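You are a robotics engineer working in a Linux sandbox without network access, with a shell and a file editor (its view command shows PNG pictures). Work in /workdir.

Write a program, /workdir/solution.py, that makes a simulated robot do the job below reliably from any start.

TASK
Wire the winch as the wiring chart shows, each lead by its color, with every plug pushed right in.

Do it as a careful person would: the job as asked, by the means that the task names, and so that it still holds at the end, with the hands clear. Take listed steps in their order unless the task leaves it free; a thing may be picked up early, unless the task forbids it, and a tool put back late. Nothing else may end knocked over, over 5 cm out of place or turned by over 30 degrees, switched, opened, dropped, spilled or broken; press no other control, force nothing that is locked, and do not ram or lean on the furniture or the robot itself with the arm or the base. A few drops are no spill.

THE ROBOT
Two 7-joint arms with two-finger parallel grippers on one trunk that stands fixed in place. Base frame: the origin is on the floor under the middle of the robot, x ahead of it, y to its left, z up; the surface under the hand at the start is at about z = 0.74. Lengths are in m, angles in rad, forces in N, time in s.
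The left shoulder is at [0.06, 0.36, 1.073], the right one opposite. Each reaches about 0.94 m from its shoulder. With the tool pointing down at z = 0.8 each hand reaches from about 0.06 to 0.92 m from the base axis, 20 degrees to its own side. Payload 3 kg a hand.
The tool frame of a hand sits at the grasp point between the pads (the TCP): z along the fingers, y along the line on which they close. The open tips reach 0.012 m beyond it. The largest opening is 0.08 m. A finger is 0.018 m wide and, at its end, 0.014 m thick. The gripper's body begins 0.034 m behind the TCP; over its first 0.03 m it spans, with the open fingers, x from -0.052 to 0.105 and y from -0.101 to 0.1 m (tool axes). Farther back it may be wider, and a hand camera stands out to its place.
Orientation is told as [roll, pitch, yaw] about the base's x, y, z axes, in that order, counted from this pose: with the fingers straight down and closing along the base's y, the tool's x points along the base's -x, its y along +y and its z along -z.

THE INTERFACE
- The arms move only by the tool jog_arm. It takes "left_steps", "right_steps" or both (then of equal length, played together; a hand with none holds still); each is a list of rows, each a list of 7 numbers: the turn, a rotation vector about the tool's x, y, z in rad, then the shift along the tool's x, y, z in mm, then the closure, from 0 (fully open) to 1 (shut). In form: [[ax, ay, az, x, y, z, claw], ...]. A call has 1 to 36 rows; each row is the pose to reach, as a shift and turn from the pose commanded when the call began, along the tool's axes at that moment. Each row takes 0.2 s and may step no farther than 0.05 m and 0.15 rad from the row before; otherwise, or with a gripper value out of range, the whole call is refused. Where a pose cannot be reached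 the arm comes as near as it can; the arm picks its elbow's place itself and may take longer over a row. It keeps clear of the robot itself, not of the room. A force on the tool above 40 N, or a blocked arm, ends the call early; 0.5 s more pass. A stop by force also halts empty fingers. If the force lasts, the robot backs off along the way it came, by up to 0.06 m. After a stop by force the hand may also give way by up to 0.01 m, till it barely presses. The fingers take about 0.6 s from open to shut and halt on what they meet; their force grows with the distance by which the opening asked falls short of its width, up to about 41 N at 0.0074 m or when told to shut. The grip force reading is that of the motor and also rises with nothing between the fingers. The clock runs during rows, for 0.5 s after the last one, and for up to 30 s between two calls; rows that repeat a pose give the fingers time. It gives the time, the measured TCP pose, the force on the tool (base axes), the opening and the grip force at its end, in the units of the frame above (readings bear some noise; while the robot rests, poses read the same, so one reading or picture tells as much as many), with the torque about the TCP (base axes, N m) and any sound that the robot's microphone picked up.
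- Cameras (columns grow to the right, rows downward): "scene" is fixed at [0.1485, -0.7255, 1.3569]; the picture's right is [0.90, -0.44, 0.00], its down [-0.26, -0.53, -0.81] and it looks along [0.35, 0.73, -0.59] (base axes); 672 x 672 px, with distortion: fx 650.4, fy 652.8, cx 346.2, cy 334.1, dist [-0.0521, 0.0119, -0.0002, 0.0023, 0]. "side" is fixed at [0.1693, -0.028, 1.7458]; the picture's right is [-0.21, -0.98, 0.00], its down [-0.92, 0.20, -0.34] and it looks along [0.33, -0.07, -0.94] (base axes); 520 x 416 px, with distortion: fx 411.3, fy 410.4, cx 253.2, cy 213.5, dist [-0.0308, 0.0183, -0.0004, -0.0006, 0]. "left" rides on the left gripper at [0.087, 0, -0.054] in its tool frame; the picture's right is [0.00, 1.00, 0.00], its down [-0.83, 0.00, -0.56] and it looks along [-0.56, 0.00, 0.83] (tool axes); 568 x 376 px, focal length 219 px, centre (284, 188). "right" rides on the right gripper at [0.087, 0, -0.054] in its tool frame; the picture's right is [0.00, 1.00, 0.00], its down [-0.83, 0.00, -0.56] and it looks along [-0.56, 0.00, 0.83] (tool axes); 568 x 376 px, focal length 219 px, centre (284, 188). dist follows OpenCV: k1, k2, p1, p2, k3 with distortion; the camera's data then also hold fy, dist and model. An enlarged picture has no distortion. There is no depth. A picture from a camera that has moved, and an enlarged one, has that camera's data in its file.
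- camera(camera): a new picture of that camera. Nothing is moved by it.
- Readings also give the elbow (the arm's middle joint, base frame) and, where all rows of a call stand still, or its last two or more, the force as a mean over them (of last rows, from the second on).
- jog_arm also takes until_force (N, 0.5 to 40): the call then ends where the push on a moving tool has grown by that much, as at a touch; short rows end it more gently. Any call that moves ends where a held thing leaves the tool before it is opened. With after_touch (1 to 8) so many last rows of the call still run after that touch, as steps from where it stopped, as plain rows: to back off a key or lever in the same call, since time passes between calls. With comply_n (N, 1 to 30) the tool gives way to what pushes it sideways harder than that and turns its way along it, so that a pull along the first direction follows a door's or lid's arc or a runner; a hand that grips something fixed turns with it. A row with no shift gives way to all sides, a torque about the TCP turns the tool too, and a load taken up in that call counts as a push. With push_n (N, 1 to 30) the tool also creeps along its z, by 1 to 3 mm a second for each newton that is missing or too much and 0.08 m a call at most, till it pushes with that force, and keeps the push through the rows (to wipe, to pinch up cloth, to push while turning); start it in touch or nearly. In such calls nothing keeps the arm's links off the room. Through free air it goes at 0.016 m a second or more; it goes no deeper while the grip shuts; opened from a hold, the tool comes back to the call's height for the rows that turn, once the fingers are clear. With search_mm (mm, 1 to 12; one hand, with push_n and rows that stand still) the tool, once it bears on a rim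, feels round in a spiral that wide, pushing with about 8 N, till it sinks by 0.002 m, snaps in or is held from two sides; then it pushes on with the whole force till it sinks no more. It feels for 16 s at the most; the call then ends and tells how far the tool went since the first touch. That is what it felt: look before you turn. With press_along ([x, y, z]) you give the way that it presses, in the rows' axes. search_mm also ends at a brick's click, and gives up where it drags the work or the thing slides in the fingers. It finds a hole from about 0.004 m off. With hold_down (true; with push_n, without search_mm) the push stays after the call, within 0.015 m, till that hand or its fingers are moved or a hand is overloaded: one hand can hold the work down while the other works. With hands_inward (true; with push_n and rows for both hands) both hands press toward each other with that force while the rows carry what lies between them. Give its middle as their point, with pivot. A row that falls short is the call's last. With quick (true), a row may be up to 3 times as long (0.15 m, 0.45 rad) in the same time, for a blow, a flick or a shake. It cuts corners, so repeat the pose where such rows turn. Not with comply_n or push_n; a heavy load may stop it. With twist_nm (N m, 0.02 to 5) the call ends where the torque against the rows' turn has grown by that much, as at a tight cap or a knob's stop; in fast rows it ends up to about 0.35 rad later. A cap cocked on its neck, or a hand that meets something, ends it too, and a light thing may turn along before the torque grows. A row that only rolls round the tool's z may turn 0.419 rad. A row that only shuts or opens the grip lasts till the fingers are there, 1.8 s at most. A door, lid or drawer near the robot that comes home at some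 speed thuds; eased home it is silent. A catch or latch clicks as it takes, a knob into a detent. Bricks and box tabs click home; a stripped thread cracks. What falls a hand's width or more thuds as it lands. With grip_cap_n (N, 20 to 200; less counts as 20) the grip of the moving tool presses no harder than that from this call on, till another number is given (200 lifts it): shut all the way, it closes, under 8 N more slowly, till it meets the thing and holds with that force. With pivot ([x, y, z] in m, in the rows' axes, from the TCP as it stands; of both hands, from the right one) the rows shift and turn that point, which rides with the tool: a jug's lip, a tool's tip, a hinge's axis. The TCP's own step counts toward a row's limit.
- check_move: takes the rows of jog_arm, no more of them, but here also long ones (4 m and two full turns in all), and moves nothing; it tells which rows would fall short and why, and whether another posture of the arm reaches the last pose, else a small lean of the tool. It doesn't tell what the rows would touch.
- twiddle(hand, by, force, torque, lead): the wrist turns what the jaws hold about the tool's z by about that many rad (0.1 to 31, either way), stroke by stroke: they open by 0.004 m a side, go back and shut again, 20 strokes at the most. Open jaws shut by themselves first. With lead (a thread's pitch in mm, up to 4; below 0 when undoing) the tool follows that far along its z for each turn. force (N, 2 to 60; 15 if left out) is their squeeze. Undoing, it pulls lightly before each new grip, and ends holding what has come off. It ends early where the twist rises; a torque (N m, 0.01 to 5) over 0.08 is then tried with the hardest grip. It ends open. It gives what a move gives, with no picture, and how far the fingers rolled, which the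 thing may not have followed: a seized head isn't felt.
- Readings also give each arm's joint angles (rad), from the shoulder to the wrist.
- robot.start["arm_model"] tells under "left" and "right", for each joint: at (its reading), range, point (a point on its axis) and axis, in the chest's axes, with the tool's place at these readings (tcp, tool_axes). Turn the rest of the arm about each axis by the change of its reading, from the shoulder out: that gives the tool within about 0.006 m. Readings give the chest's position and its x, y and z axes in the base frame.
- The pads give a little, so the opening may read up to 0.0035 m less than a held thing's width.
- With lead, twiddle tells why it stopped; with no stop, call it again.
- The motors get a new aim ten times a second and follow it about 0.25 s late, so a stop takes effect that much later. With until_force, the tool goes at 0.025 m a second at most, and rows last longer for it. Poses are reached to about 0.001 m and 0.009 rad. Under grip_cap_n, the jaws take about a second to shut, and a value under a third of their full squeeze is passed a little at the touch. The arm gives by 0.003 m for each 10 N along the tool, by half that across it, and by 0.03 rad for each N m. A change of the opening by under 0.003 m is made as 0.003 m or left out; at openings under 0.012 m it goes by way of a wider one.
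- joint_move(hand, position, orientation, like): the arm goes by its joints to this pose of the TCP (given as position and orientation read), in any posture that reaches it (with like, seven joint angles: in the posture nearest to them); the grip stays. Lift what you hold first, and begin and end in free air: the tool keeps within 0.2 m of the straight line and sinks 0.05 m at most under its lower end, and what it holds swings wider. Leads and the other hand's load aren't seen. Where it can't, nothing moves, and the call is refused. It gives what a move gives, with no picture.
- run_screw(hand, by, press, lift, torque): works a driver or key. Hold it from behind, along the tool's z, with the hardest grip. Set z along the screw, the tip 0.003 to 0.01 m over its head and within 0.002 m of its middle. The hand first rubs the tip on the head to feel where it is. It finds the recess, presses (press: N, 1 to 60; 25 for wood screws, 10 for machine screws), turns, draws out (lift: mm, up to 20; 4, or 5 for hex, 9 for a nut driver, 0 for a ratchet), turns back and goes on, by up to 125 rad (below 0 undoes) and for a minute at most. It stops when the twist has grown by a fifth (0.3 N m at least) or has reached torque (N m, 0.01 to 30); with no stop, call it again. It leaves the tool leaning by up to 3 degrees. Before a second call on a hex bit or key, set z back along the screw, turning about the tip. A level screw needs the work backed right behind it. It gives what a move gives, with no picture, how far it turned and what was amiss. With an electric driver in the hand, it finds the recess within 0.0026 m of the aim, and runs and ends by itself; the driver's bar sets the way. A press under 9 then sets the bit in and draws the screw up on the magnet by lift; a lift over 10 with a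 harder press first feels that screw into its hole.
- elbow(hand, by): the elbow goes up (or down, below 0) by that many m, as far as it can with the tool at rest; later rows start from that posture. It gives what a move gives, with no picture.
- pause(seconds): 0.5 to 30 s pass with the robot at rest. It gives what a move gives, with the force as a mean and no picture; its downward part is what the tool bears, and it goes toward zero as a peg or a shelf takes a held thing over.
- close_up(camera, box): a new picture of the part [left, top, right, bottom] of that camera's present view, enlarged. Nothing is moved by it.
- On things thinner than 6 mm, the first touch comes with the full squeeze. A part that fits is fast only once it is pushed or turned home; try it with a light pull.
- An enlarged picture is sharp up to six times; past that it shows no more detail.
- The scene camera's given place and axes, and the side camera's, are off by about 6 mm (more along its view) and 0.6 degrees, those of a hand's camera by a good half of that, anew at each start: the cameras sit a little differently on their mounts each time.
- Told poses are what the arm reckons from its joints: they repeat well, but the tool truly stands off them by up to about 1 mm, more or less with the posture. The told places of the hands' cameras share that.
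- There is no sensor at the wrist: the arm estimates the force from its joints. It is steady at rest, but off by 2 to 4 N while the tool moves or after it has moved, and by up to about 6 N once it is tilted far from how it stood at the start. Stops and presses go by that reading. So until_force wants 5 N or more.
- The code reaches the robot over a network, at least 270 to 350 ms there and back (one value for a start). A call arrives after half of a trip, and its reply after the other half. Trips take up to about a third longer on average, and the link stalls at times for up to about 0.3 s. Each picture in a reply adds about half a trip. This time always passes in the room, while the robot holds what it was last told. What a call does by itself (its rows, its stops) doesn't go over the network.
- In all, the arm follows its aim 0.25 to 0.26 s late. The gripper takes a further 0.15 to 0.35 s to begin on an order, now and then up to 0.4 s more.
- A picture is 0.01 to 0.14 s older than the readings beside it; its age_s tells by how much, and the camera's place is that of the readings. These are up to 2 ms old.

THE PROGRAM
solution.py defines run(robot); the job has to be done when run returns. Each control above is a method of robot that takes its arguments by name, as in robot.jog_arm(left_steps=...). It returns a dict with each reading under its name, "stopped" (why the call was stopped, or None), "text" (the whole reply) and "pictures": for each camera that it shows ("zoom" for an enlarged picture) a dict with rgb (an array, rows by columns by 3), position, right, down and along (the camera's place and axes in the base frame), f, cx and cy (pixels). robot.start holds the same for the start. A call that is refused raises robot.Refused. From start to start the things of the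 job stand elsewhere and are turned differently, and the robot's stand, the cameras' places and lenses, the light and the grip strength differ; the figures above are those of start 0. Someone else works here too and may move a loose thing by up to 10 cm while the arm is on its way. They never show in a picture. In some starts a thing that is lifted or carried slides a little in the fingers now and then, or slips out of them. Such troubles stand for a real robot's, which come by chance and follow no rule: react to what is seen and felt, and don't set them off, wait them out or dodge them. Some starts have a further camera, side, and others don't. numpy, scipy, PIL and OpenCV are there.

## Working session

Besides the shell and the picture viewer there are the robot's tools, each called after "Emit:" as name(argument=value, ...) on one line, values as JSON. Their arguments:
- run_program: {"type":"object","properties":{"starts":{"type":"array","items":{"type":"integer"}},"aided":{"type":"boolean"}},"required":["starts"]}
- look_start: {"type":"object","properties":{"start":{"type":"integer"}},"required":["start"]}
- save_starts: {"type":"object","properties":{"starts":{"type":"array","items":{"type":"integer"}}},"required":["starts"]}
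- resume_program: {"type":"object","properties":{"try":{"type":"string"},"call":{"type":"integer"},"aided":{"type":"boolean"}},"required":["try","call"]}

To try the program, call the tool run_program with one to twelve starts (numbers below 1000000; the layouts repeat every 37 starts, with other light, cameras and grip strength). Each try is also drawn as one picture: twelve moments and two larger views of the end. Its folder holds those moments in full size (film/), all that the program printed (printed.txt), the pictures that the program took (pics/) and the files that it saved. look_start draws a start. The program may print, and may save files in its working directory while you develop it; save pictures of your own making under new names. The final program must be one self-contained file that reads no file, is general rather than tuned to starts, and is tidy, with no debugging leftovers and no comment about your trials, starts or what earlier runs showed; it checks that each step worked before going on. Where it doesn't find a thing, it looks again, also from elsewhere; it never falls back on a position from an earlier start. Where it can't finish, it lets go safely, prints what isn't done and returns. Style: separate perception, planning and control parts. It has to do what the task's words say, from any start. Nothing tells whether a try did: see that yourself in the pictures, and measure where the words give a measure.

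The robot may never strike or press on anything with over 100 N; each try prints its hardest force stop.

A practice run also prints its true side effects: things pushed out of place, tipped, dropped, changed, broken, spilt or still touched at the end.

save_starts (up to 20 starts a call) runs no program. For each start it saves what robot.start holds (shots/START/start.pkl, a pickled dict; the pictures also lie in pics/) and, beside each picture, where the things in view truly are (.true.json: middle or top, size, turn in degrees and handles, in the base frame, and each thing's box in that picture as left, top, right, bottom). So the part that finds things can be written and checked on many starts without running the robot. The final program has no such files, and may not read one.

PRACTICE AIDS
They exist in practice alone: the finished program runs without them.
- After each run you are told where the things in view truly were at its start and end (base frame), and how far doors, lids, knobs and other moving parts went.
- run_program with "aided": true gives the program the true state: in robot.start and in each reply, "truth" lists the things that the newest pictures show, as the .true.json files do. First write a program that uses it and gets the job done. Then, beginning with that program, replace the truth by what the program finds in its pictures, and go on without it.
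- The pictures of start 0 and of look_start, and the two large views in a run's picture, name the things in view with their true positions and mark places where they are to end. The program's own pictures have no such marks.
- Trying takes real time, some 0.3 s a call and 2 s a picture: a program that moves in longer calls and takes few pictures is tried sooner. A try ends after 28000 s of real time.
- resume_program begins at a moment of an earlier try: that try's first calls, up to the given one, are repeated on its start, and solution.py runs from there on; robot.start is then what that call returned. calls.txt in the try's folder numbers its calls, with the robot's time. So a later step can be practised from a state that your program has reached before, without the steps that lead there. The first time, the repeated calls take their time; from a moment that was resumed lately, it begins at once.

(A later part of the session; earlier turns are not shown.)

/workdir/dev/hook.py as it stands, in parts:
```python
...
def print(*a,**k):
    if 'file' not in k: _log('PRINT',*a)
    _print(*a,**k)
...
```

Emit:
run_program(starts=[120,121,122,123,124,125,126,127,128,129,130,131])

```text
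start 120: the program ran to its end; ended at 632 s after 298 calls; force stops 0; side effects: none; picture: runs/030_start120/film.png
truly, at the start (base frame, m): green winch lead middle [0.517, 0.162, 0.743]; green bullet plug middle [0.63, 0.2, 0.747], turned -87.0 degrees; green bullet plug middle [0.634, 0.137, 0.747], turned -87.0 degrees; red winch lead middle [0.403, -0.074, 0.743]; red bullet plug middle [0.519, -0.1, 0.747], turned -118.0 degrees; red bullet plug middle [0.489, -0.156, 0.747], turned -118.0 degrees; black winch lead middle [0.504, -0.037, 0.744]; black bullet plug middle [0.608, 0.002, 0.747], turned -74.0 degrees; black bullet plug middle [0.625, -0.06, 0.747], turned -74.0 degrees; yellow winch lead middle [0.517, 0.511, 0.744]; yellow bullet plug middle [0.637, 0.514, 0.747], turned -104.0 degrees; yellow bullet plug middle [0.622, 0.452, 0.747], turned -104.0 degrees; blue winch lead middle [0.459, 0.334, 0.744]; blue bullet plug middle [0.578, 0.346, 0.747], turned -100.0 degrees; blue bullet plug middle [0.567, 0.282, 0.747], turned -100.0 degrees
truly, at the end (base frame, m): green winch lead middle [0.606, 0.367, 0.768]; green bullet plug middle [0.684, 0.495, 0.782], turned -90.0 degrees; green bullet plug middle [0.684, 0.24, 0.782], turned -90.0 degrees; red winch lead middle [0.596, 0.275, 0.766]; red bullet plug middle [0.684, 0.15, 0.782], turned -91.0 degrees; red bullet plug middle [0.684, 0.393, 0.782], turned -90.0 degrees; black winch lead middle [0.639, 0.302, 0.764]; black bullet plug middle [0.684, 0.195, 0.782], turned -90.0 degrees; black bullet plug middle [0.684, 0.337, 0.782], turned -90.0 degrees; yellow winch lead middle [0.572, 0.013, 0.763]; yellow bullet plug middle [0.684, 0.06, 0.782], turned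 -90.0 degrees; yellow bullet plug middle [0.684, -0.039, 0.782], turned -90.0 degrees; blue winch lead middle [0.59, 0.015, 0.772]; blue bullet plug middle [0.684, -0.091, 0.782], turned -91.0 degrees; blue bullet plug middle [0.684, 0.105, 0.782], turned -90.0 degrees
All plugs are home.

start 121: the program ran to its end; ended at 651 s after 301 calls; force stops 0; side effects: none; picture: runs/030_start121/film.png
truly, at the start (base frame, m): green winch lead middle [0.545, 0.139, 0.743]; green bullet plug middle [0.66, 0.172, 0.747], turned -90.0 degrees; green bullet plug middle [0.661, 0.108, 0.747], turned -90.0 degrees; red winch lead middle [0.56, -0.131, 0.746]; red bullet plug middle [0.683, -0.145, 0.747], turned -109.0 degrees; red bullet plug middle [0.653, -0.199, 0.747], turned -110.0 degrees; black winch lead middle [0.554, -0.081, 0.745]; black bullet plug middle [0.652, -0.014, 0.747], turned -70.0 degrees; black bullet plug middle [0.668, -0.056, 0.748], turned -63.0 degrees; yellow winch lead middle [0.558, 0.432, 0.744]; yellow bullet plug middle [0.678, 0.435, 0.747], turned -104.0 degrees; yellow bullet plug middle [0.662, 0.373, 0.747], turned -104.0 degrees; blue winch lead middle [0.553, 0.238, 0.744]; blue bullet plug middle [0.665, 0.278, 0.747], turned -86.0 degrees; blue bullet plug middle [0.67, 0.215, 0.747], turned -86.0 degrees
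truly, at the end (base frame, m): green winch lead middle [0.645, 0.37, 0.764]; green bullet plug middle [0.734, 0.495, 0.782], turned -90.0 degrees; green bullet plug middle [0.734, 0.24, 0.782], turned -90.0 degrees; red winch lead middle [0.65, 0.277, 0.764]; red bullet plug middle [0.734, 0.15, 0.782], turned -91.0 degrees; red bullet plug middle [0.734, 0.393, 0.782], turned -90.0 degrees; black winch lead middle [0.641, 0.271, 0.767]; black bullet plug middle [0.734, 0.195, 0.782], turned -91.0 degrees; black bullet plug middle [0.734, 0.337, 0.782], turned -89.0 degrees; yellow winch lead middle [0.622, 0.012, 0.762]; yellow bullet plug middle [0.734, 0.06, 0.782], turned -90.0 degrees; yellow bullet plug middle [0.734, -0.039, 0.782], turned -90.0 degrees; blue winch lead middle [0.638, 0.014, 0.771]; blue bullet plug middle [0.734, -0.091, 0.782], turned -90.0 degrees; blue bullet plug middle [0.734, 0.105, 0.782], turned -90.0 degrees
All plugs are home.

start 122: the program ran to its end; ended at 660 s after 290 calls; force stops 0; side effects: none; picture: runs/030_start122/film.png
truly, at the start (base frame, m): green winch lead middle [0.559, 0.025, 0.743]; green bullet plug middle [0.676, 0.053, 0.747], turned -92.0 degrees; green bullet plug middle [0.674, -0.011, 0.747], turned -92.0 degrees; red winch lead middle [0.463, -0.303, 0.744]; red bullet plug middle [0.569, -0.247, 0.747], turned -78.0 degrees; red bullet plug middle [0.582, -0.31, 0.747], turned -78.0 degrees; black winch lead middle [0.534, -0.077, 0.744]; black bullet plug middle [0.644, -0.123, 0.747], turned -128.0 degrees; black bullet plug middle [0.605, -0.173, 0.747], turned -128.0 degrees; yellow winch lead middle [0.554, 0.305, 0.746]; yellow bullet plug middle [0.655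, 0.368, 0.747], turned -72.0 degrees; yellow bullet plug middle [0.669, 0.322, 0.748], turned -68.0 degrees; blue winch lead middle [0.543, 0.225, 0.747]; blue bullet plug middle [0.657, 0.21, 0.747], turned -114.0 degrees; blue bullet plug middle [0.64, 0.149, 0.747], turned -114.0 degrees
truly, at the end (base frame, m): green winch lead middle [0.645, 0.221, 0.765]; green bullet plug middle [0.734, 0.345, 0.782], turned -90.0 degrees; green bullet plug middle [0.734, 0.09, 0.782], turned -90.0 degrees; red winch lead middle [0.645, 0.128, 0.764]; red bullet plug middle [0.734, 0.0, 0.782], turned -91.0 degrees; red bullet plug middle [0.734, 0.243, 0.782], turned -89.0 degrees; black winch lead middle [0.655, 0.138, 0.77]; black bullet plug middle [0.734, 0.045, 0.782], turned -91.0 degrees; black bullet plug middle [0.734, 0.187, 0.782], turned -89.0 degrees; yellow winch lead middle [0.622, -0.138, 0.763]; yellow bullet plug middle [0.734, -0.09, 0.782], turned -90.0 degrees; yellow bullet plug middle [0.734, -0.189, 0.782], turned -90.0 degrees; blue winch lead middle [0.639, -0.135, 0.772]; blue bullet plug middle [0.734, -0.241, 0.782], turned -91.0 degrees; blue bullet plug middle [0.734, -0.045, 0.782], turned -90.0 degrees
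All plugs are home.

start 123: the program ran to its end; ended at 647 s after 307 calls; force stops 0; side effects: none; picture: runs/030_start123/film.png
truly, at the start (base frame, m): green winch lead middle [0.475, 0.103, 0.743]; green bullet plug middle [0.595, 0.107, 0.747], turned -104.0 degrees; green bullet plug middle [0.58, 0.044, 0.747], turned -104.0 degrees; red winch lead middle [0.541, -0.363, 0.744]; red bullet plug middle [0.611, -0.266, 0.747], turned -51.0 degrees; red bullet plug middle [0.651, -0.316, 0.747], turned -51.0 degrees; black winch lead middle [0.477, -0.106, 0.744]; black bullet plug middle [0.597, -0.103, 0.747], turned -104.0 degrees; black bullet plug middle [0.581, -0.165, 0.747], turned -104.0 degrees; yellow winch lead middle [0.425, 0.301, 0.744]; yellow bullet plug middle [0.54, 0.333, 0.747], turned -90.0 degrees; yellow bullet plug middle [0.54, 0.269, 0.747], turned -90.0 degrees; blue winch lead middle [0.493, 0.206, 0.744]; blue bullet plug middle [0.609, 0.238, 0.747], turned -90.0 degrees; blue bullet plug middle [0.609, 0.174, 0.747], turned -90.0 degrees
truly, at the end (base frame, m): green winch lead middle [0.595, 0.272, 0.765]; green bullet plug middle [0.684, 0.395, 0.782], turned -90.0 degrees; green bullet plug middle [0.684, 0.14, 0.782], turned -90.0 degrees; red winch lead middle [0.594, 0.178, 0.764]; red bullet plug middle [0.684, 0.05, 0.782], turned -91.0 degrees; red bullet plug middle [0.684, 0.293, 0.782], turned -89.0 degrees; black winch lead middle [0.604, 0.188, 0.771]; black bullet plug middle [0.684, 0.095, 0.782], turned -91.0 degrees; black bullet plug middle [0.684, 0.237, 0.782], turned -90.0 degrees; yellow winch lead middle [0.572, -0.088, 0.763]; yellow bullet plug middle [0.684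, -0.04, 0.782], turned -90.0 degrees; yellow bullet plug middle [0.684, -0.139, 0.782], turned -91.0 degrees; blue winch lead middle [0.589, -0.085, 0.772]; blue bullet plug middle [0.684, -0.191, 0.782], turned -91.0 degrees; blue bullet plug middle [0.684, 0.005, 0.782], turned -90.0 degrees
All plugs are home.

start 124: the program ran to its end; ended at 678 s after 308 calls; force stops 0; side effects: none; picture: runs/030_start124/film.png
truly, at the start (base frame, m): green winch lead middle [0.594, -0.015, 0.743]; green bullet plug middle [0.707, 0.028, 0.747], turned -83.0 degrees; green bullet plug middle [0.71, -0.036, 0.747], turned -87.0 degrees; red winch lead middle [0.546, -0.233, 0.744]; red bullet plug middle [0.665, -0.22, 0.747], turned -99.0 degrees; red bullet plug middle [0.655, -0.283, 0.747], turned -99.0 degrees; black winch lead middle [0.565, -0.099, 0.744]; black bullet plug middle [0.683, -0.101, 0.747], turned -106.0 degrees; black bullet plug middle [0.673, -0.141, 0.747], turned -97.0 degrees; yellow winch lead middle [0.513, 0.302, 0.744]; yellow bullet plug middle [0.632, 0.293, 0.747], turned -110.0 degrees; yellow bullet plug middle [0.611, 0.233, 0.747], turned -110.0 degrees; blue winch lead middle [0.586, 0.195, 0.744]; blue bullet plug middle [0.708, 0.196, 0.747], turned -108.0 degrees; blue bullet plug middle [0.688, 0.135, 0.747], turned -108.0 degrees
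truly, at the end (base frame, m): green winch lead middle [0.695, 0.222, 0.764]; green bullet plug middle [0.784, 0.345, 0.782], turned -90.0 degrees; green bullet plug middle [0.784, 0.09, 0.782], turned -90.0 degrees; red winch lead middle [0.695, 0.128, 0.763]; red bullet plug middle [0.784, 0.0, 0.782], turned -91.0 degrees; red bullet plug middle [0.784, 0.243, 0.782], turned -90.0 degrees; black winch lead middle [0.704, 0.137, 0.771]; black bullet plug middle [0.784, 0.045, 0.782], turned -91.0 degrees; black bullet plug middle [0.784, 0.187, 0.782], turned -90.0 degrees; yellow winch lead middle [0.674, -0.122, 0.764]; yellow bullet plug middle [0.784, -0.09, 0.782], turned -90.0 degrees; yellow bullet plug middle [0.784, -0.189, 0.782], turned -90.0 degrees; blue winch lead middle [0.686, -0.145, 0.77]; blue bullet plug middle [0.784, -0.241, 0.782], turned -91.0 degrees; blue bullet plug middle [0.784, -0.045, 0.782], turned -89.0 degrees
All plugs are home.

start 125: the program ran to its end; ended at 668 s after 306 calls; force stops 0; side effects: none; picture: runs/030_start125/film.png
truly, at the start (base frame, m): green winch lead middle [0.438, -0.128, 0.743]; green bullet plug middle [0.539, -0.064, 0.747], turned -73.0 degrees; green bullet plug middle [0.558, -0.124, 0.747], turned -72.0 degrees; red winch lead middle [0.47, -0.394, 0.744]; red bullet plug middle [0.557, -0.312, 0.747], turned -62.0 degrees; red bullet plug middle [0.587, -0.369, 0.747], turned -62.0 degrees; black winch lead middle [0.423, -0.17, 0.746]; black bullet plug middle [0.542, -0.186, 0.748], turned -112.0 degrees; black bullet plug middle [0.518, -0.245, 0.747], turned -114.0 degrees; yellow winch lead middle [0.377, 0.207, 0.744]; yellow bullet plug middle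 [0.489, 0.249, 0.747], turned -85.0 degrees; yellow bullet plug middle [0.494, 0.185, 0.747], turned -85.0 degrees; blue winch lead middle [0.466, -0.005, 0.744]; blue bullet plug middle [0.545, 0.084, 0.747], turned -57.0 degrees; blue bullet plug middle [0.58, 0.03, 0.747], turned -57.0 degrees
truly, at the end (base frame, m): green winch lead middle [0.545, 0.169, 0.765]; green bullet plug middle [0.634, 0.295, 0.782], turned -90.0 degrees; green bullet plug middle [0.634, 0.04, 0.782], turned -90.0 degrees; red winch lead middle [0.544, 0.077, 0.764]; red bullet plug middle [0.634, -0.05, 0.782], turned -91.0 degrees; red bullet plug middle [0.634, 0.193, 0.782], turned -90.0 degrees; black winch lead middle [0.555, 0.087, 0.77]; black bullet plug middle [0.634, -0.005, 0.782], turned -91.0 degrees; black bullet plug middle [0.634, 0.137, 0.782], turned -90.0 degrees; yellow winch lead middle [0.522, -0.188, 0.762]; yellow bullet plug middle [0.634, -0.14, 0.782], turned -90.0 degrees; yellow bullet plug middle [0.634, -0.239, 0.782], turned -90.0 degrees; blue winch lead middle [0.538, -0.186, 0.771]; blue bullet plug middle [0.634, -0.291, 0.782], turned -90.0 degrees; blue bullet plug middle [0.634, -0.095, 0.782], turned -90.0 degrees
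Trying again: stopped in row 4 (left hand): the held thing left the tool.
Trying again: stopped in row 4 (right hand): the held thing left the tool.
All plugs are home.

start 126: the program ran to its end; ended at 641 s after 302 calls; force stops 0; side effects: none; picture: runs/030_start126/film.png
truly, at the start (base frame, m): green winch lead middle [0.482, -0.016, 0.743]; green bullet plug middle [0.585, 0.046, 0.747], turned -75.0 degrees; green bullet plug middle [0.602, -0.016, 0.747], turned -75.0 degrees; red winch lead middle [0.451, -0.297, 0.744]; red bullet plug middle [0.57, -0.285, 0.747], turned -100.0 degrees; red bullet plug middle [0.559, -0.348, 0.747], turned -100.0 degrees; black winch lead middle [0.498, -0.117, 0.744]; black bullet plug middle [0.614, -0.146, 0.747], turned -120.0 degrees; black bullet plug middle [0.583, -0.201, 0.747], turned -120.0 degrees; yellow winch lead middle [0.397, 0.278, 0.743]; yellow bullet plug middle [0.508, 0.321, 0.747], turned -84.0 degrees; yellow bullet plug middle [0.515, 0.258, 0.747], turned -84.0 degrees; blue winch lead middle [0.507, 0.172, 0.744]; blue bullet plug middle [0.625, 0.158, 0.747], turned -112.0 degrees; blue bullet plug middle [0.601, 0.099, 0.747], turned -112.0 degrees
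truly, at the end (base frame, m): green winch lead middle [0.595, 0.221, 0.765]; green bullet plug middle [0.684, 0.345, 0.782], turned -90.0 degrees; green bullet plug middle [0.684, 0.09, 0.782], turned -90.0 degrees; red winch lead middle [0.594, 0.127, 0.764]; red bullet plug middle [0.684, 0.0, 0.782], turned -91.0 degrees; red bullet plug middle [0.684, 0.243, 0.782], turned -89.0 degrees; black winch lead middle [0.604, 0.137, 0.771]; black bullet plug middle [0.684, 0.045, 0.782], turned -91.0 degrees; black bullet plug middle [0.684, 0.187, 0.782], turned -89.0 degrees; yellow winch lead middle [0.572, -0.138, 0.763]; yellow bullet plug middle [0.684, -0.09, 0.782], turned -90.0 degrees; yellow bullet plug middle [0.684, -0.189, 0.782], turned -90.0 degrees; blue winch lead middle [0.588, -0.135, 0.772]; blue bullet plug middle [0.684, -0.241, 0.782], turned -91.0 degrees; blue bullet plug middle [0.684, -0.045, 0.782], turned -90.0 degrees
All plugs are home.

start 127: the program ran to its end; ended at 733 s after 345 calls; force stops 0; side effects: none; picture: runs/030_start127/film.png
truly, at the start (base frame, m): green winch lead middle [0.46, -0.028, 0.743]; green bullet plug middle [0.574, 0.007, 0.747], turned -89.0 degrees; green bullet plug middle [0.576, -0.057, 0.747], turned -89.0 degrees; red winch lead middle [0.487, -0.3, 0.744]; red bullet plug middle [0.599, -0.336, 0.747], turned -122.0 degrees; red bullet plug middle [0.577, -0.373, 0.747], turned -114.0 degrees; black winch lead middle [0.483, -0.201, 0.744]; black bullet plug middle [0.593, -0.147, 0.747], turned -77.0 degrees; black bullet plug middle [0.598, -0.208, 0.747], turned -77.0 degrees; yellow winch lead middle [0.439, 0.198, 0.744]; yellow bullet plug middle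 [0.543, 0.257, 0.747], turned -76.0 degrees; yellow bullet plug middle [0.559, 0.195, 0.747], turned -76.0 degrees; blue winch lead middle [0.508, 0.108, 0.744]; blue bullet plug middle [0.626, 0.131, 0.747], turned -94.0 degrees; blue bullet plug middle [0.621, 0.068, 0.747], turned -94.0 degrees
truly, at the end (base frame, m): green winch lead middle [0.596, 0.173, 0.764]; green bullet plug middle [0.684, 0.295, 0.782], turned -90.0 degrees; green bullet plug middle [0.684, 0.04, 0.782], turned -90.0 degrees; red winch lead middle [0.596, 0.079, 0.764]; red bullet plug middle [0.684, -0.05, 0.782], turned -91.0 degrees; red bullet plug middle [0.684, 0.193, 0.782], turned -90.0 degrees; black winch lead middle [0.603, 0.087, 0.772]; black bullet plug middle [0.684, -0.005, 0.782], turned -91.0 degrees; black bullet plug middle [0.684, 0.137, 0.782], turned -90.0 degrees; yellow winch lead middle [0.572, -0.188, 0.763]; yellow bullet plug middle [0.684, -0.14, 0.782], turned -90.0 degrees; yellow bullet plug middle [0.684, -0.239, 0.782], turned -90.0 degrees; blue winch lead middle [0.59, -0.185, 0.772]; blue bullet plug middle [0.684, -0.291, 0.782], turned -91.0 degrees; blue bullet plug middle [0.684, -0.095, 0.782], turned -90.0 degrees
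Trying again: stopped in row 4 (right hand): the held thing left the tool.
All plugs are home.

start 128: the program ran to its end; ended at 660 s after 303 calls; force stops 0; side effects: none; picture: runs/030_start128/film.png
truly, at the start (base frame, m): green winch lead middle [0.454, -0.056, 0.743]; green bullet plug middle [0.56, 0.0, 0.747], turned -78.0 degrees; green bullet plug middle [0.574, -0.062, 0.747], turned -78.0 degrees; red winch lead middle [0.464, -0.294, 0.744]; red bullet plug middle [0.582, -0.311, 0.747], turned -114.0 degrees; red bullet plug middle [0.556, -0.37, 0.747], turned -114.0 degrees; black winch lead middle [0.436, -0.166, 0.744]; black bullet plug middle [0.542, -0.11, 0.747], turned -78.0 degrees; black bullet plug middle [0.555, -0.173, 0.747], turned -78.0 degrees; yellow winch lead middle [0.397, 0.325, 0.744]; yellow bullet plug middle [0.515, 0.305, 0.747], turned -115.0 degrees; yellow bullet plug middle [0.488, 0.247, 0.747], turned -115.0 degrees; blue winch lead middle [0.442, 0.139, 0.744]; blue bullet plug middle [0.561, 0.141, 0.747], turned -105.0 degrees; blue bullet plug middle [0.545, 0.079, 0.747], turned -105.0 degrees
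truly, at the end (base frame, m): green winch lead middle [0.545, 0.222, 0.765]; green bullet plug middle [0.634, 0.345, 0.782], turned -90.0 degrees; green bullet plug middle [0.634, 0.09, 0.782], turned -90.0 degrees; red winch lead middle [0.545, 0.128, 0.764]; red bullet plug middle [0.634, 0.0, 0.782], turned -91.0 degrees; red bullet plug middle [0.634, 0.243, 0.782], turned -90.0 degrees; black winch lead middle [0.553, 0.136, 0.771]; black bullet plug middle [0.634, 0.045, 0.782], turned -91.0 degrees; black bullet plug middle [0.634, 0.187, 0.782], turned -90.0 degrees; yellow winch lead middle [0.522, -0.138, 0.762]; yellow bullet plug middle [0.634, -0.09, 0.782], turned -90.0 degrees; yellow bullet plug middle [0.634, -0.189, 0.782], turned -90.0 degrees; blue winch lead middle [0.538, -0.135, 0.771]; blue bullet plug middle [0.634, -0.241, 0.782], turned -91.0 degrees; blue bullet plug middle [0.634, -0.045, 0.782], turned -90.0 degrees
All plugs are home.

start 129: the program ran to its end; ended at 714 s after 326 calls; force stops 0; side effects: none; picture: runs/030_start129/film.png
truly, at the start (base frame, m): green winch lead middle [0.504, 0.041, 0.743]; green bullet plug middle [0.603, 0.108, 0.747], turned -72.0 degrees; green bullet plug middle [0.624, 0.047, 0.747], turned -72.0 degrees; red winch lead middle [0.481, -0.234, 0.744]; red bullet plug middle [0.598, -0.207, 0.747], turned -93.0 degrees; red bullet plug middle [0.595, -0.271, 0.747], turned -93.0 degrees; black winch lead middle [0.493, -0.063, 0.744]; black bullet plug middle [0.612, -0.077, 0.747], turned -113.0 degrees; black bullet plug middle [0.588, -0.136, 0.747], turned -113.0 degrees; yellow winch lead middle [0.454, 0.273, 0.746]; yellow bullet plug middle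 [0.51, 0.375, 0.747], turned -45.0 degrees; yellow bullet plug middle [0.546, 0.346, 0.748], turned -37.0 degrees; blue winch lead middle [0.495, 0.24, 0.744]; blue bullet plug middle [0.616, 0.255, 0.747], turned -97.0 degrees; blue bullet plug middle [0.603, 0.192, 0.747], turned -98.0 degrees
truly, at the end (base frame, m): green winch lead middle [0.595, 0.271, 0.766]; green bullet plug middle [0.684, 0.395, 0.782], turned -90.0 degrees; green bullet plug middle [0.684, 0.14, 0.782], turned -90.0 degrees; red winch lead middle [0.594, 0.178, 0.764]; red bullet plug middle [0.684, 0.05, 0.782], turned -91.0 degrees; red bullet plug middle [0.684, 0.293, 0.782], turned -89.0 degrees; black winch lead middle [0.604, 0.188, 0.771]; black bullet plug middle [0.684, 0.095, 0.782], turned -91.0 degrees; black bullet plug middle [0.684, 0.237, 0.782], turned -90.0 degrees; yellow winch lead middle [0.572, -0.089, 0.763]; yellow bullet plug middle [0.684, -0.04, 0.782], turned -90.0 degrees; yellow bullet plug middle [0.684, -0.139, 0.782], turned -90.0 degrees; blue winch lead middle [0.589, -0.083, 0.772]; blue bullet plug middle [0.684, -0.191, 0.782], turned -91.0 degrees; blue bullet plug middle [0.684, 0.005, 0.782], turned -90.0 degrees
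The green plug sits badly in the fingers or did not go in; taking it anew.
Trying again: stopped in row 4 (right hand): the held thing left the tool.
All plugs are home.

start 130: the program ran to its end; ended at 686 s after 305 calls; force stops 0; side effects: none; picture: runs/030_start130/film.png
truly, at the start (base frame, m): green winch lead middle [0.589, 0.105, 0.743]; green bullet plug middle [0.704, 0.111, 0.747], turned -103.0 degrees; green bullet plug middle [0.699, 0.048, 0.747], turned -103.0 degrees; red winch lead middle [0.603, -0.226, 0.744]; red bullet plug middle [0.722, -0.211, 0.747], turned -99.0 degrees; red bullet plug middle [0.712, -0.275, 0.747], turned -99.0 degrees; black winch lead middle [0.593, -0.005, 0.744]; black bullet plug middle [0.705, -0.044, 0.747], turned -124.0 degrees; black bullet plug middle [0.676, -0.09, 0.747], turned -122.0 degrees; yellow winch lead middle [0.565, 0.414, 0.744]; yellow bullet plug middle [0.681, 0.443, 0.747], turned -92.0 degrees; yellow bullet plug middle [0.679, 0.379, 0.747], turned -92.0 degrees; blue winch lead middle [0.611, 0.256, 0.744]; blue bullet plug middle [0.729, 0.272, 0.747], turned -98.0 degrees; blue bullet plug middle [0.721, 0.208, 0.747], turned -98.0 degrees
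truly, at the end (base frame, m): green winch lead middle [0.696, 0.323, 0.764]; green bullet plug middle [0.784, 0.445, 0.782], turned -90.0 degrees; green bullet plug middle [0.784, 0.19, 0.782], turned -90.0 degrees; red winch lead middle [0.696, 0.229, 0.764]; red bullet plug middle [0.784, 0.1, 0.782], turned -91.0 degrees; red bullet plug middle [0.784, 0.343, 0.782], turned -90.0 degrees; black winch lead middle [0.703, 0.238, 0.771]; black bullet plug middle [0.784, 0.145, 0.782], turned -91.0 degrees; black bullet plug middle [0.784, 0.287, 0.782], turned -90.0 degrees; yellow winch lead middle [0.672, -0.037, 0.764]; yellow bullet plug middle [0.784, 0.01, 0.782], turned -90.0 degrees; yellow bullet plug middle [0.784, -0.089, 0.782], turned -90.0 degrees; blue winch lead middle [0.692, -0.034, 0.773]; blue bullet plug middle [0.784, -0.141, 0.782], turned -90.0 degrees; blue bullet plug middle [0.784, 0.055, 0.782], turned -90.0 degrees
All plugs are home.

start 131: the program ran to its end; ended at 692 s after 315 calls; force stops 0; side effects: none; picture: runs/030_start131/film.png
truly, at the start (base frame, m): green winch lead middle [0.463, 0.048, 0.743]; green bullet plug middle [0.583, 0.054, 0.747], turned -103.0 degrees; green bullet plug middle [0.569, -0.009, 0.747], turned -103.0 degrees; red winch lead middle [0.361, -0.203, 0.744]; red bullet plug middle [0.476, -0.17, 0.747], turned -89.0 degrees; red bullet plug middle [0.476, -0.234, 0.747], turned -89.0 degrees; black winch lead middle [0.455, -0.085, 0.744]; black bullet plug middle [0.572, -0.061, 0.747], turned -94.0 degrees; black bullet plug middle [0.568, -0.125, 0.747], turned -94.0 degrees; yellow winch lead middle [0.417, 0.244, 0.744]; yellow bullet plug middle [0.512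, 0.316, 0.747], turned -68.0 degrees; yellow bullet plug middle [0.536, 0.257, 0.747], turned -68.0 degrees; blue winch lead middle [0.398, 0.1, 0.745]; blue bullet plug middle [0.485, 0.18, 0.747], turned -62.0 degrees; blue bullet plug middle [0.513, 0.131, 0.748], turned -61.0 degrees
truly, at the end (base frame, m): green winch lead middle [0.545, 0.222, 0.765]; green bullet plug middle [0.634, 0.345, 0.782], turned -90.0 degrees; green bullet plug middle [0.634, 0.09, 0.782], turned -90.0 degrees; red winch lead middle [0.544, 0.127, 0.763]; red bullet plug middle [0.634, 0.0, 0.782], turned -91.0 degrees; red bullet plug middle [0.634, 0.243, 0.782], turned -90.0 degrees; black winch lead middle [0.553, 0.137, 0.771]; black bullet plug middle [0.634, 0.045, 0.782], turned -91.0 degrees; black bullet plug middle [0.634, 0.187, 0.782], turned -90.0 degrees; yellow winch lead middle [0.522, -0.138, 0.763]; yellow bullet plug middle [0.634, -0.09, 0.782], turned -90.0 degrees; yellow bullet plug middle [0.634, -0.189, 0.782], turned -90.0 degrees; blue winch lead middle [0.538, -0.135, 0.772]; blue bullet plug middle [0.634, -0.241, 0.782], turned -90.0 degrees; blue bullet plug middle [0.634, -0.045, 0.782], turned -90.0 degrees
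All plugs are home.
```

```bash
cd /workdir/runs; ls 030_start120 030_start120/film; ls 030_start120/pics | head -30
```

```text
030_start120:
calls.txt
film
film.png
pics
printed.txt
solution.py

030_start120/film:
00_0s.png
01_25s.png
02_64s.png
03_85s.png
04_112s.png
05_143s.png
06_205s.png
07_254s.png
08_319s.png
09_398s.png
10_551s.png
11_632s.png
000_left.json
000_left.png
000_right.json
000_right.png
000_scene.json
000_scene.png
000_side.json
000_side.png
002_zoom.json
002_zoom.png
003_zoom.json
003_zoom.png
006_zoom.json
006_zoom.png
007_zoom.json
007_zoom.png
009_zoom.json
009_zoom.png
012_zoom.json
012_zoom.png
015_zoom.json
015_zoom.png
017_zoom.json
017_zoom.png
022_zoom.json
022_zoom.png
025_zoom.json
025_zoom.png
028_left.json
028_left.png
```

View /workdir/runs/030_start120/film.png

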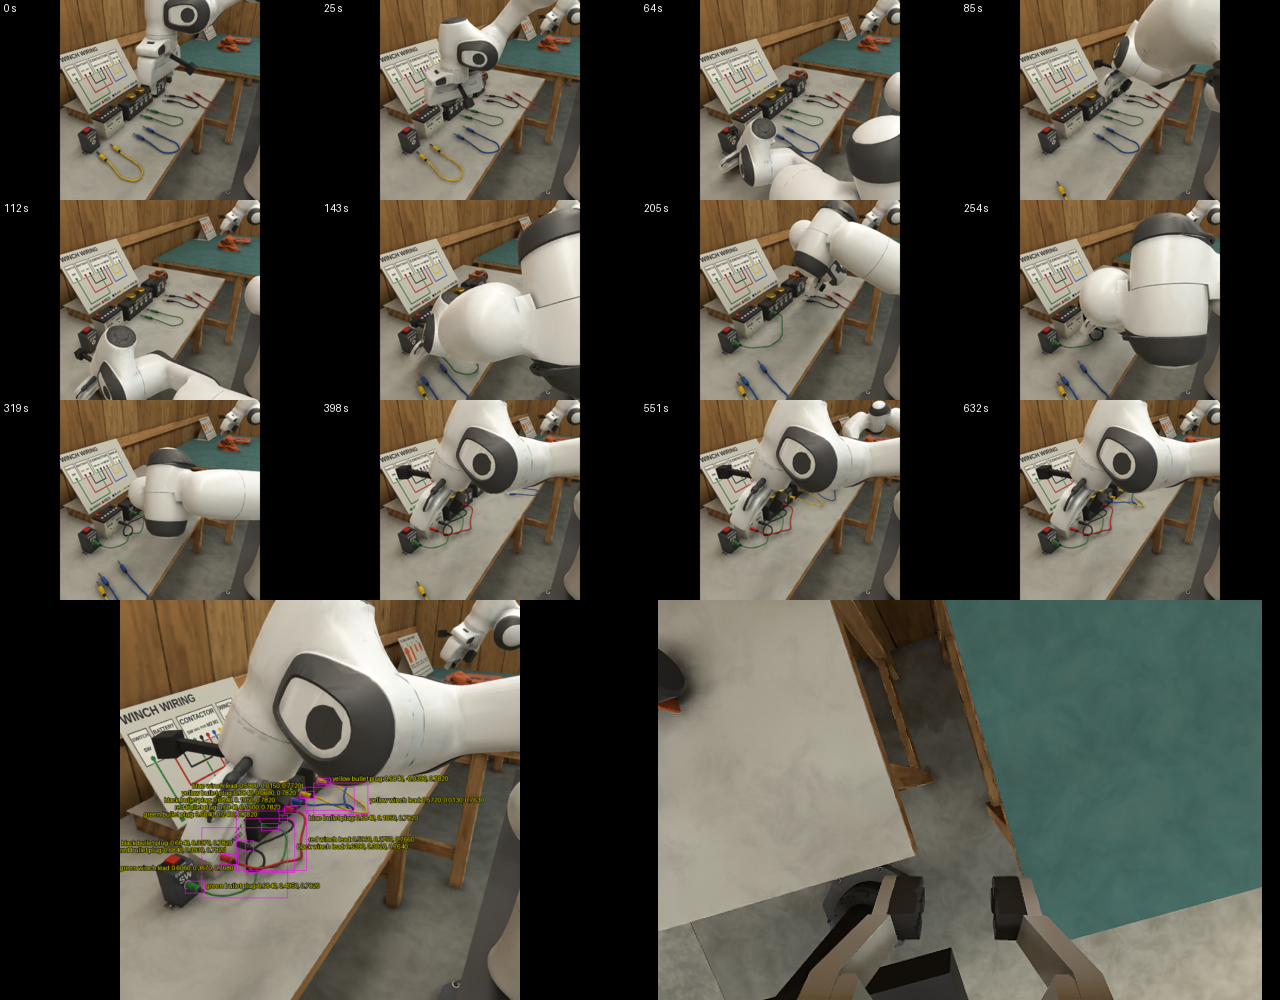

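```bash
cd /workdir/runs; python - <<'E'
import cv2,glob,numpy as np
ims=[]
for s in range(120,132):
    z=sorted(glob.glob(f'030_start{s}/pics/*_zoom.png'))
    im=cv2.imread(z[7]); k=min(520/im.shape[1],300/im.shape[0]); im=cv2.resize(im,None,fx=k,fy=k,interpolation=cv2.INTER_AREA)
    c=np.zeros((300,520,3),np.uint8); c[:im.shape[0],:im.shape[1]]=im[:300,:520]; cv2.putText(c,str(s),(5,20),0,0.7,(0,255,255),2); ims.append(c)
cv2.imwrite('/workdir/v/charts.png',np.vstack([np.hstack(ims[i:i+3]) for i in range(0,12,3)]))
E
```

```text
(no output)
```

View /workdir/v/charts.png

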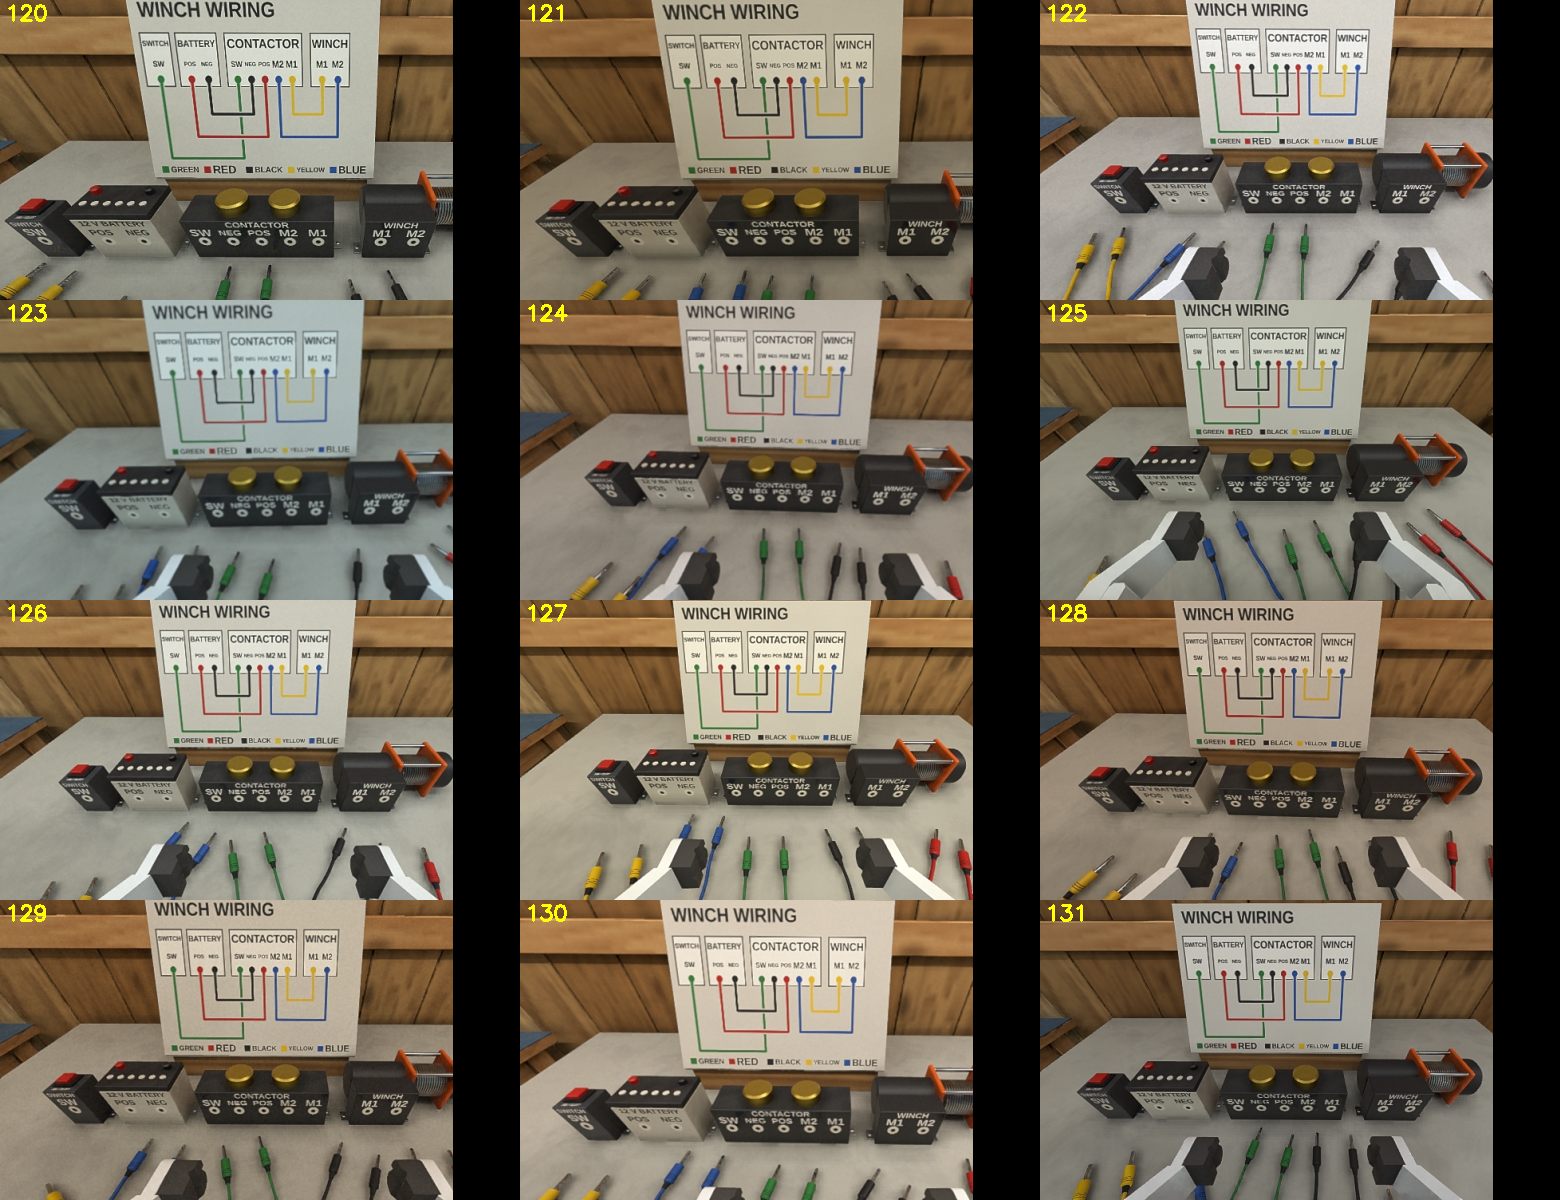

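```bash
python -c "
import random; random.seed(5)
print([l+37*random.randint(100,26000) for l in list(range(21,37))+list(range(0,9))])"
```

```text
[758928, 313412, 903045, 438400, 840813, 900754, 794232, 646344, 38879, 568239, 944493, 305652, 790538, 66597, 193878, 140969, 454434, 572391, 302625, 465315, 662933, 127322, 699528, 305997, 19581]
```

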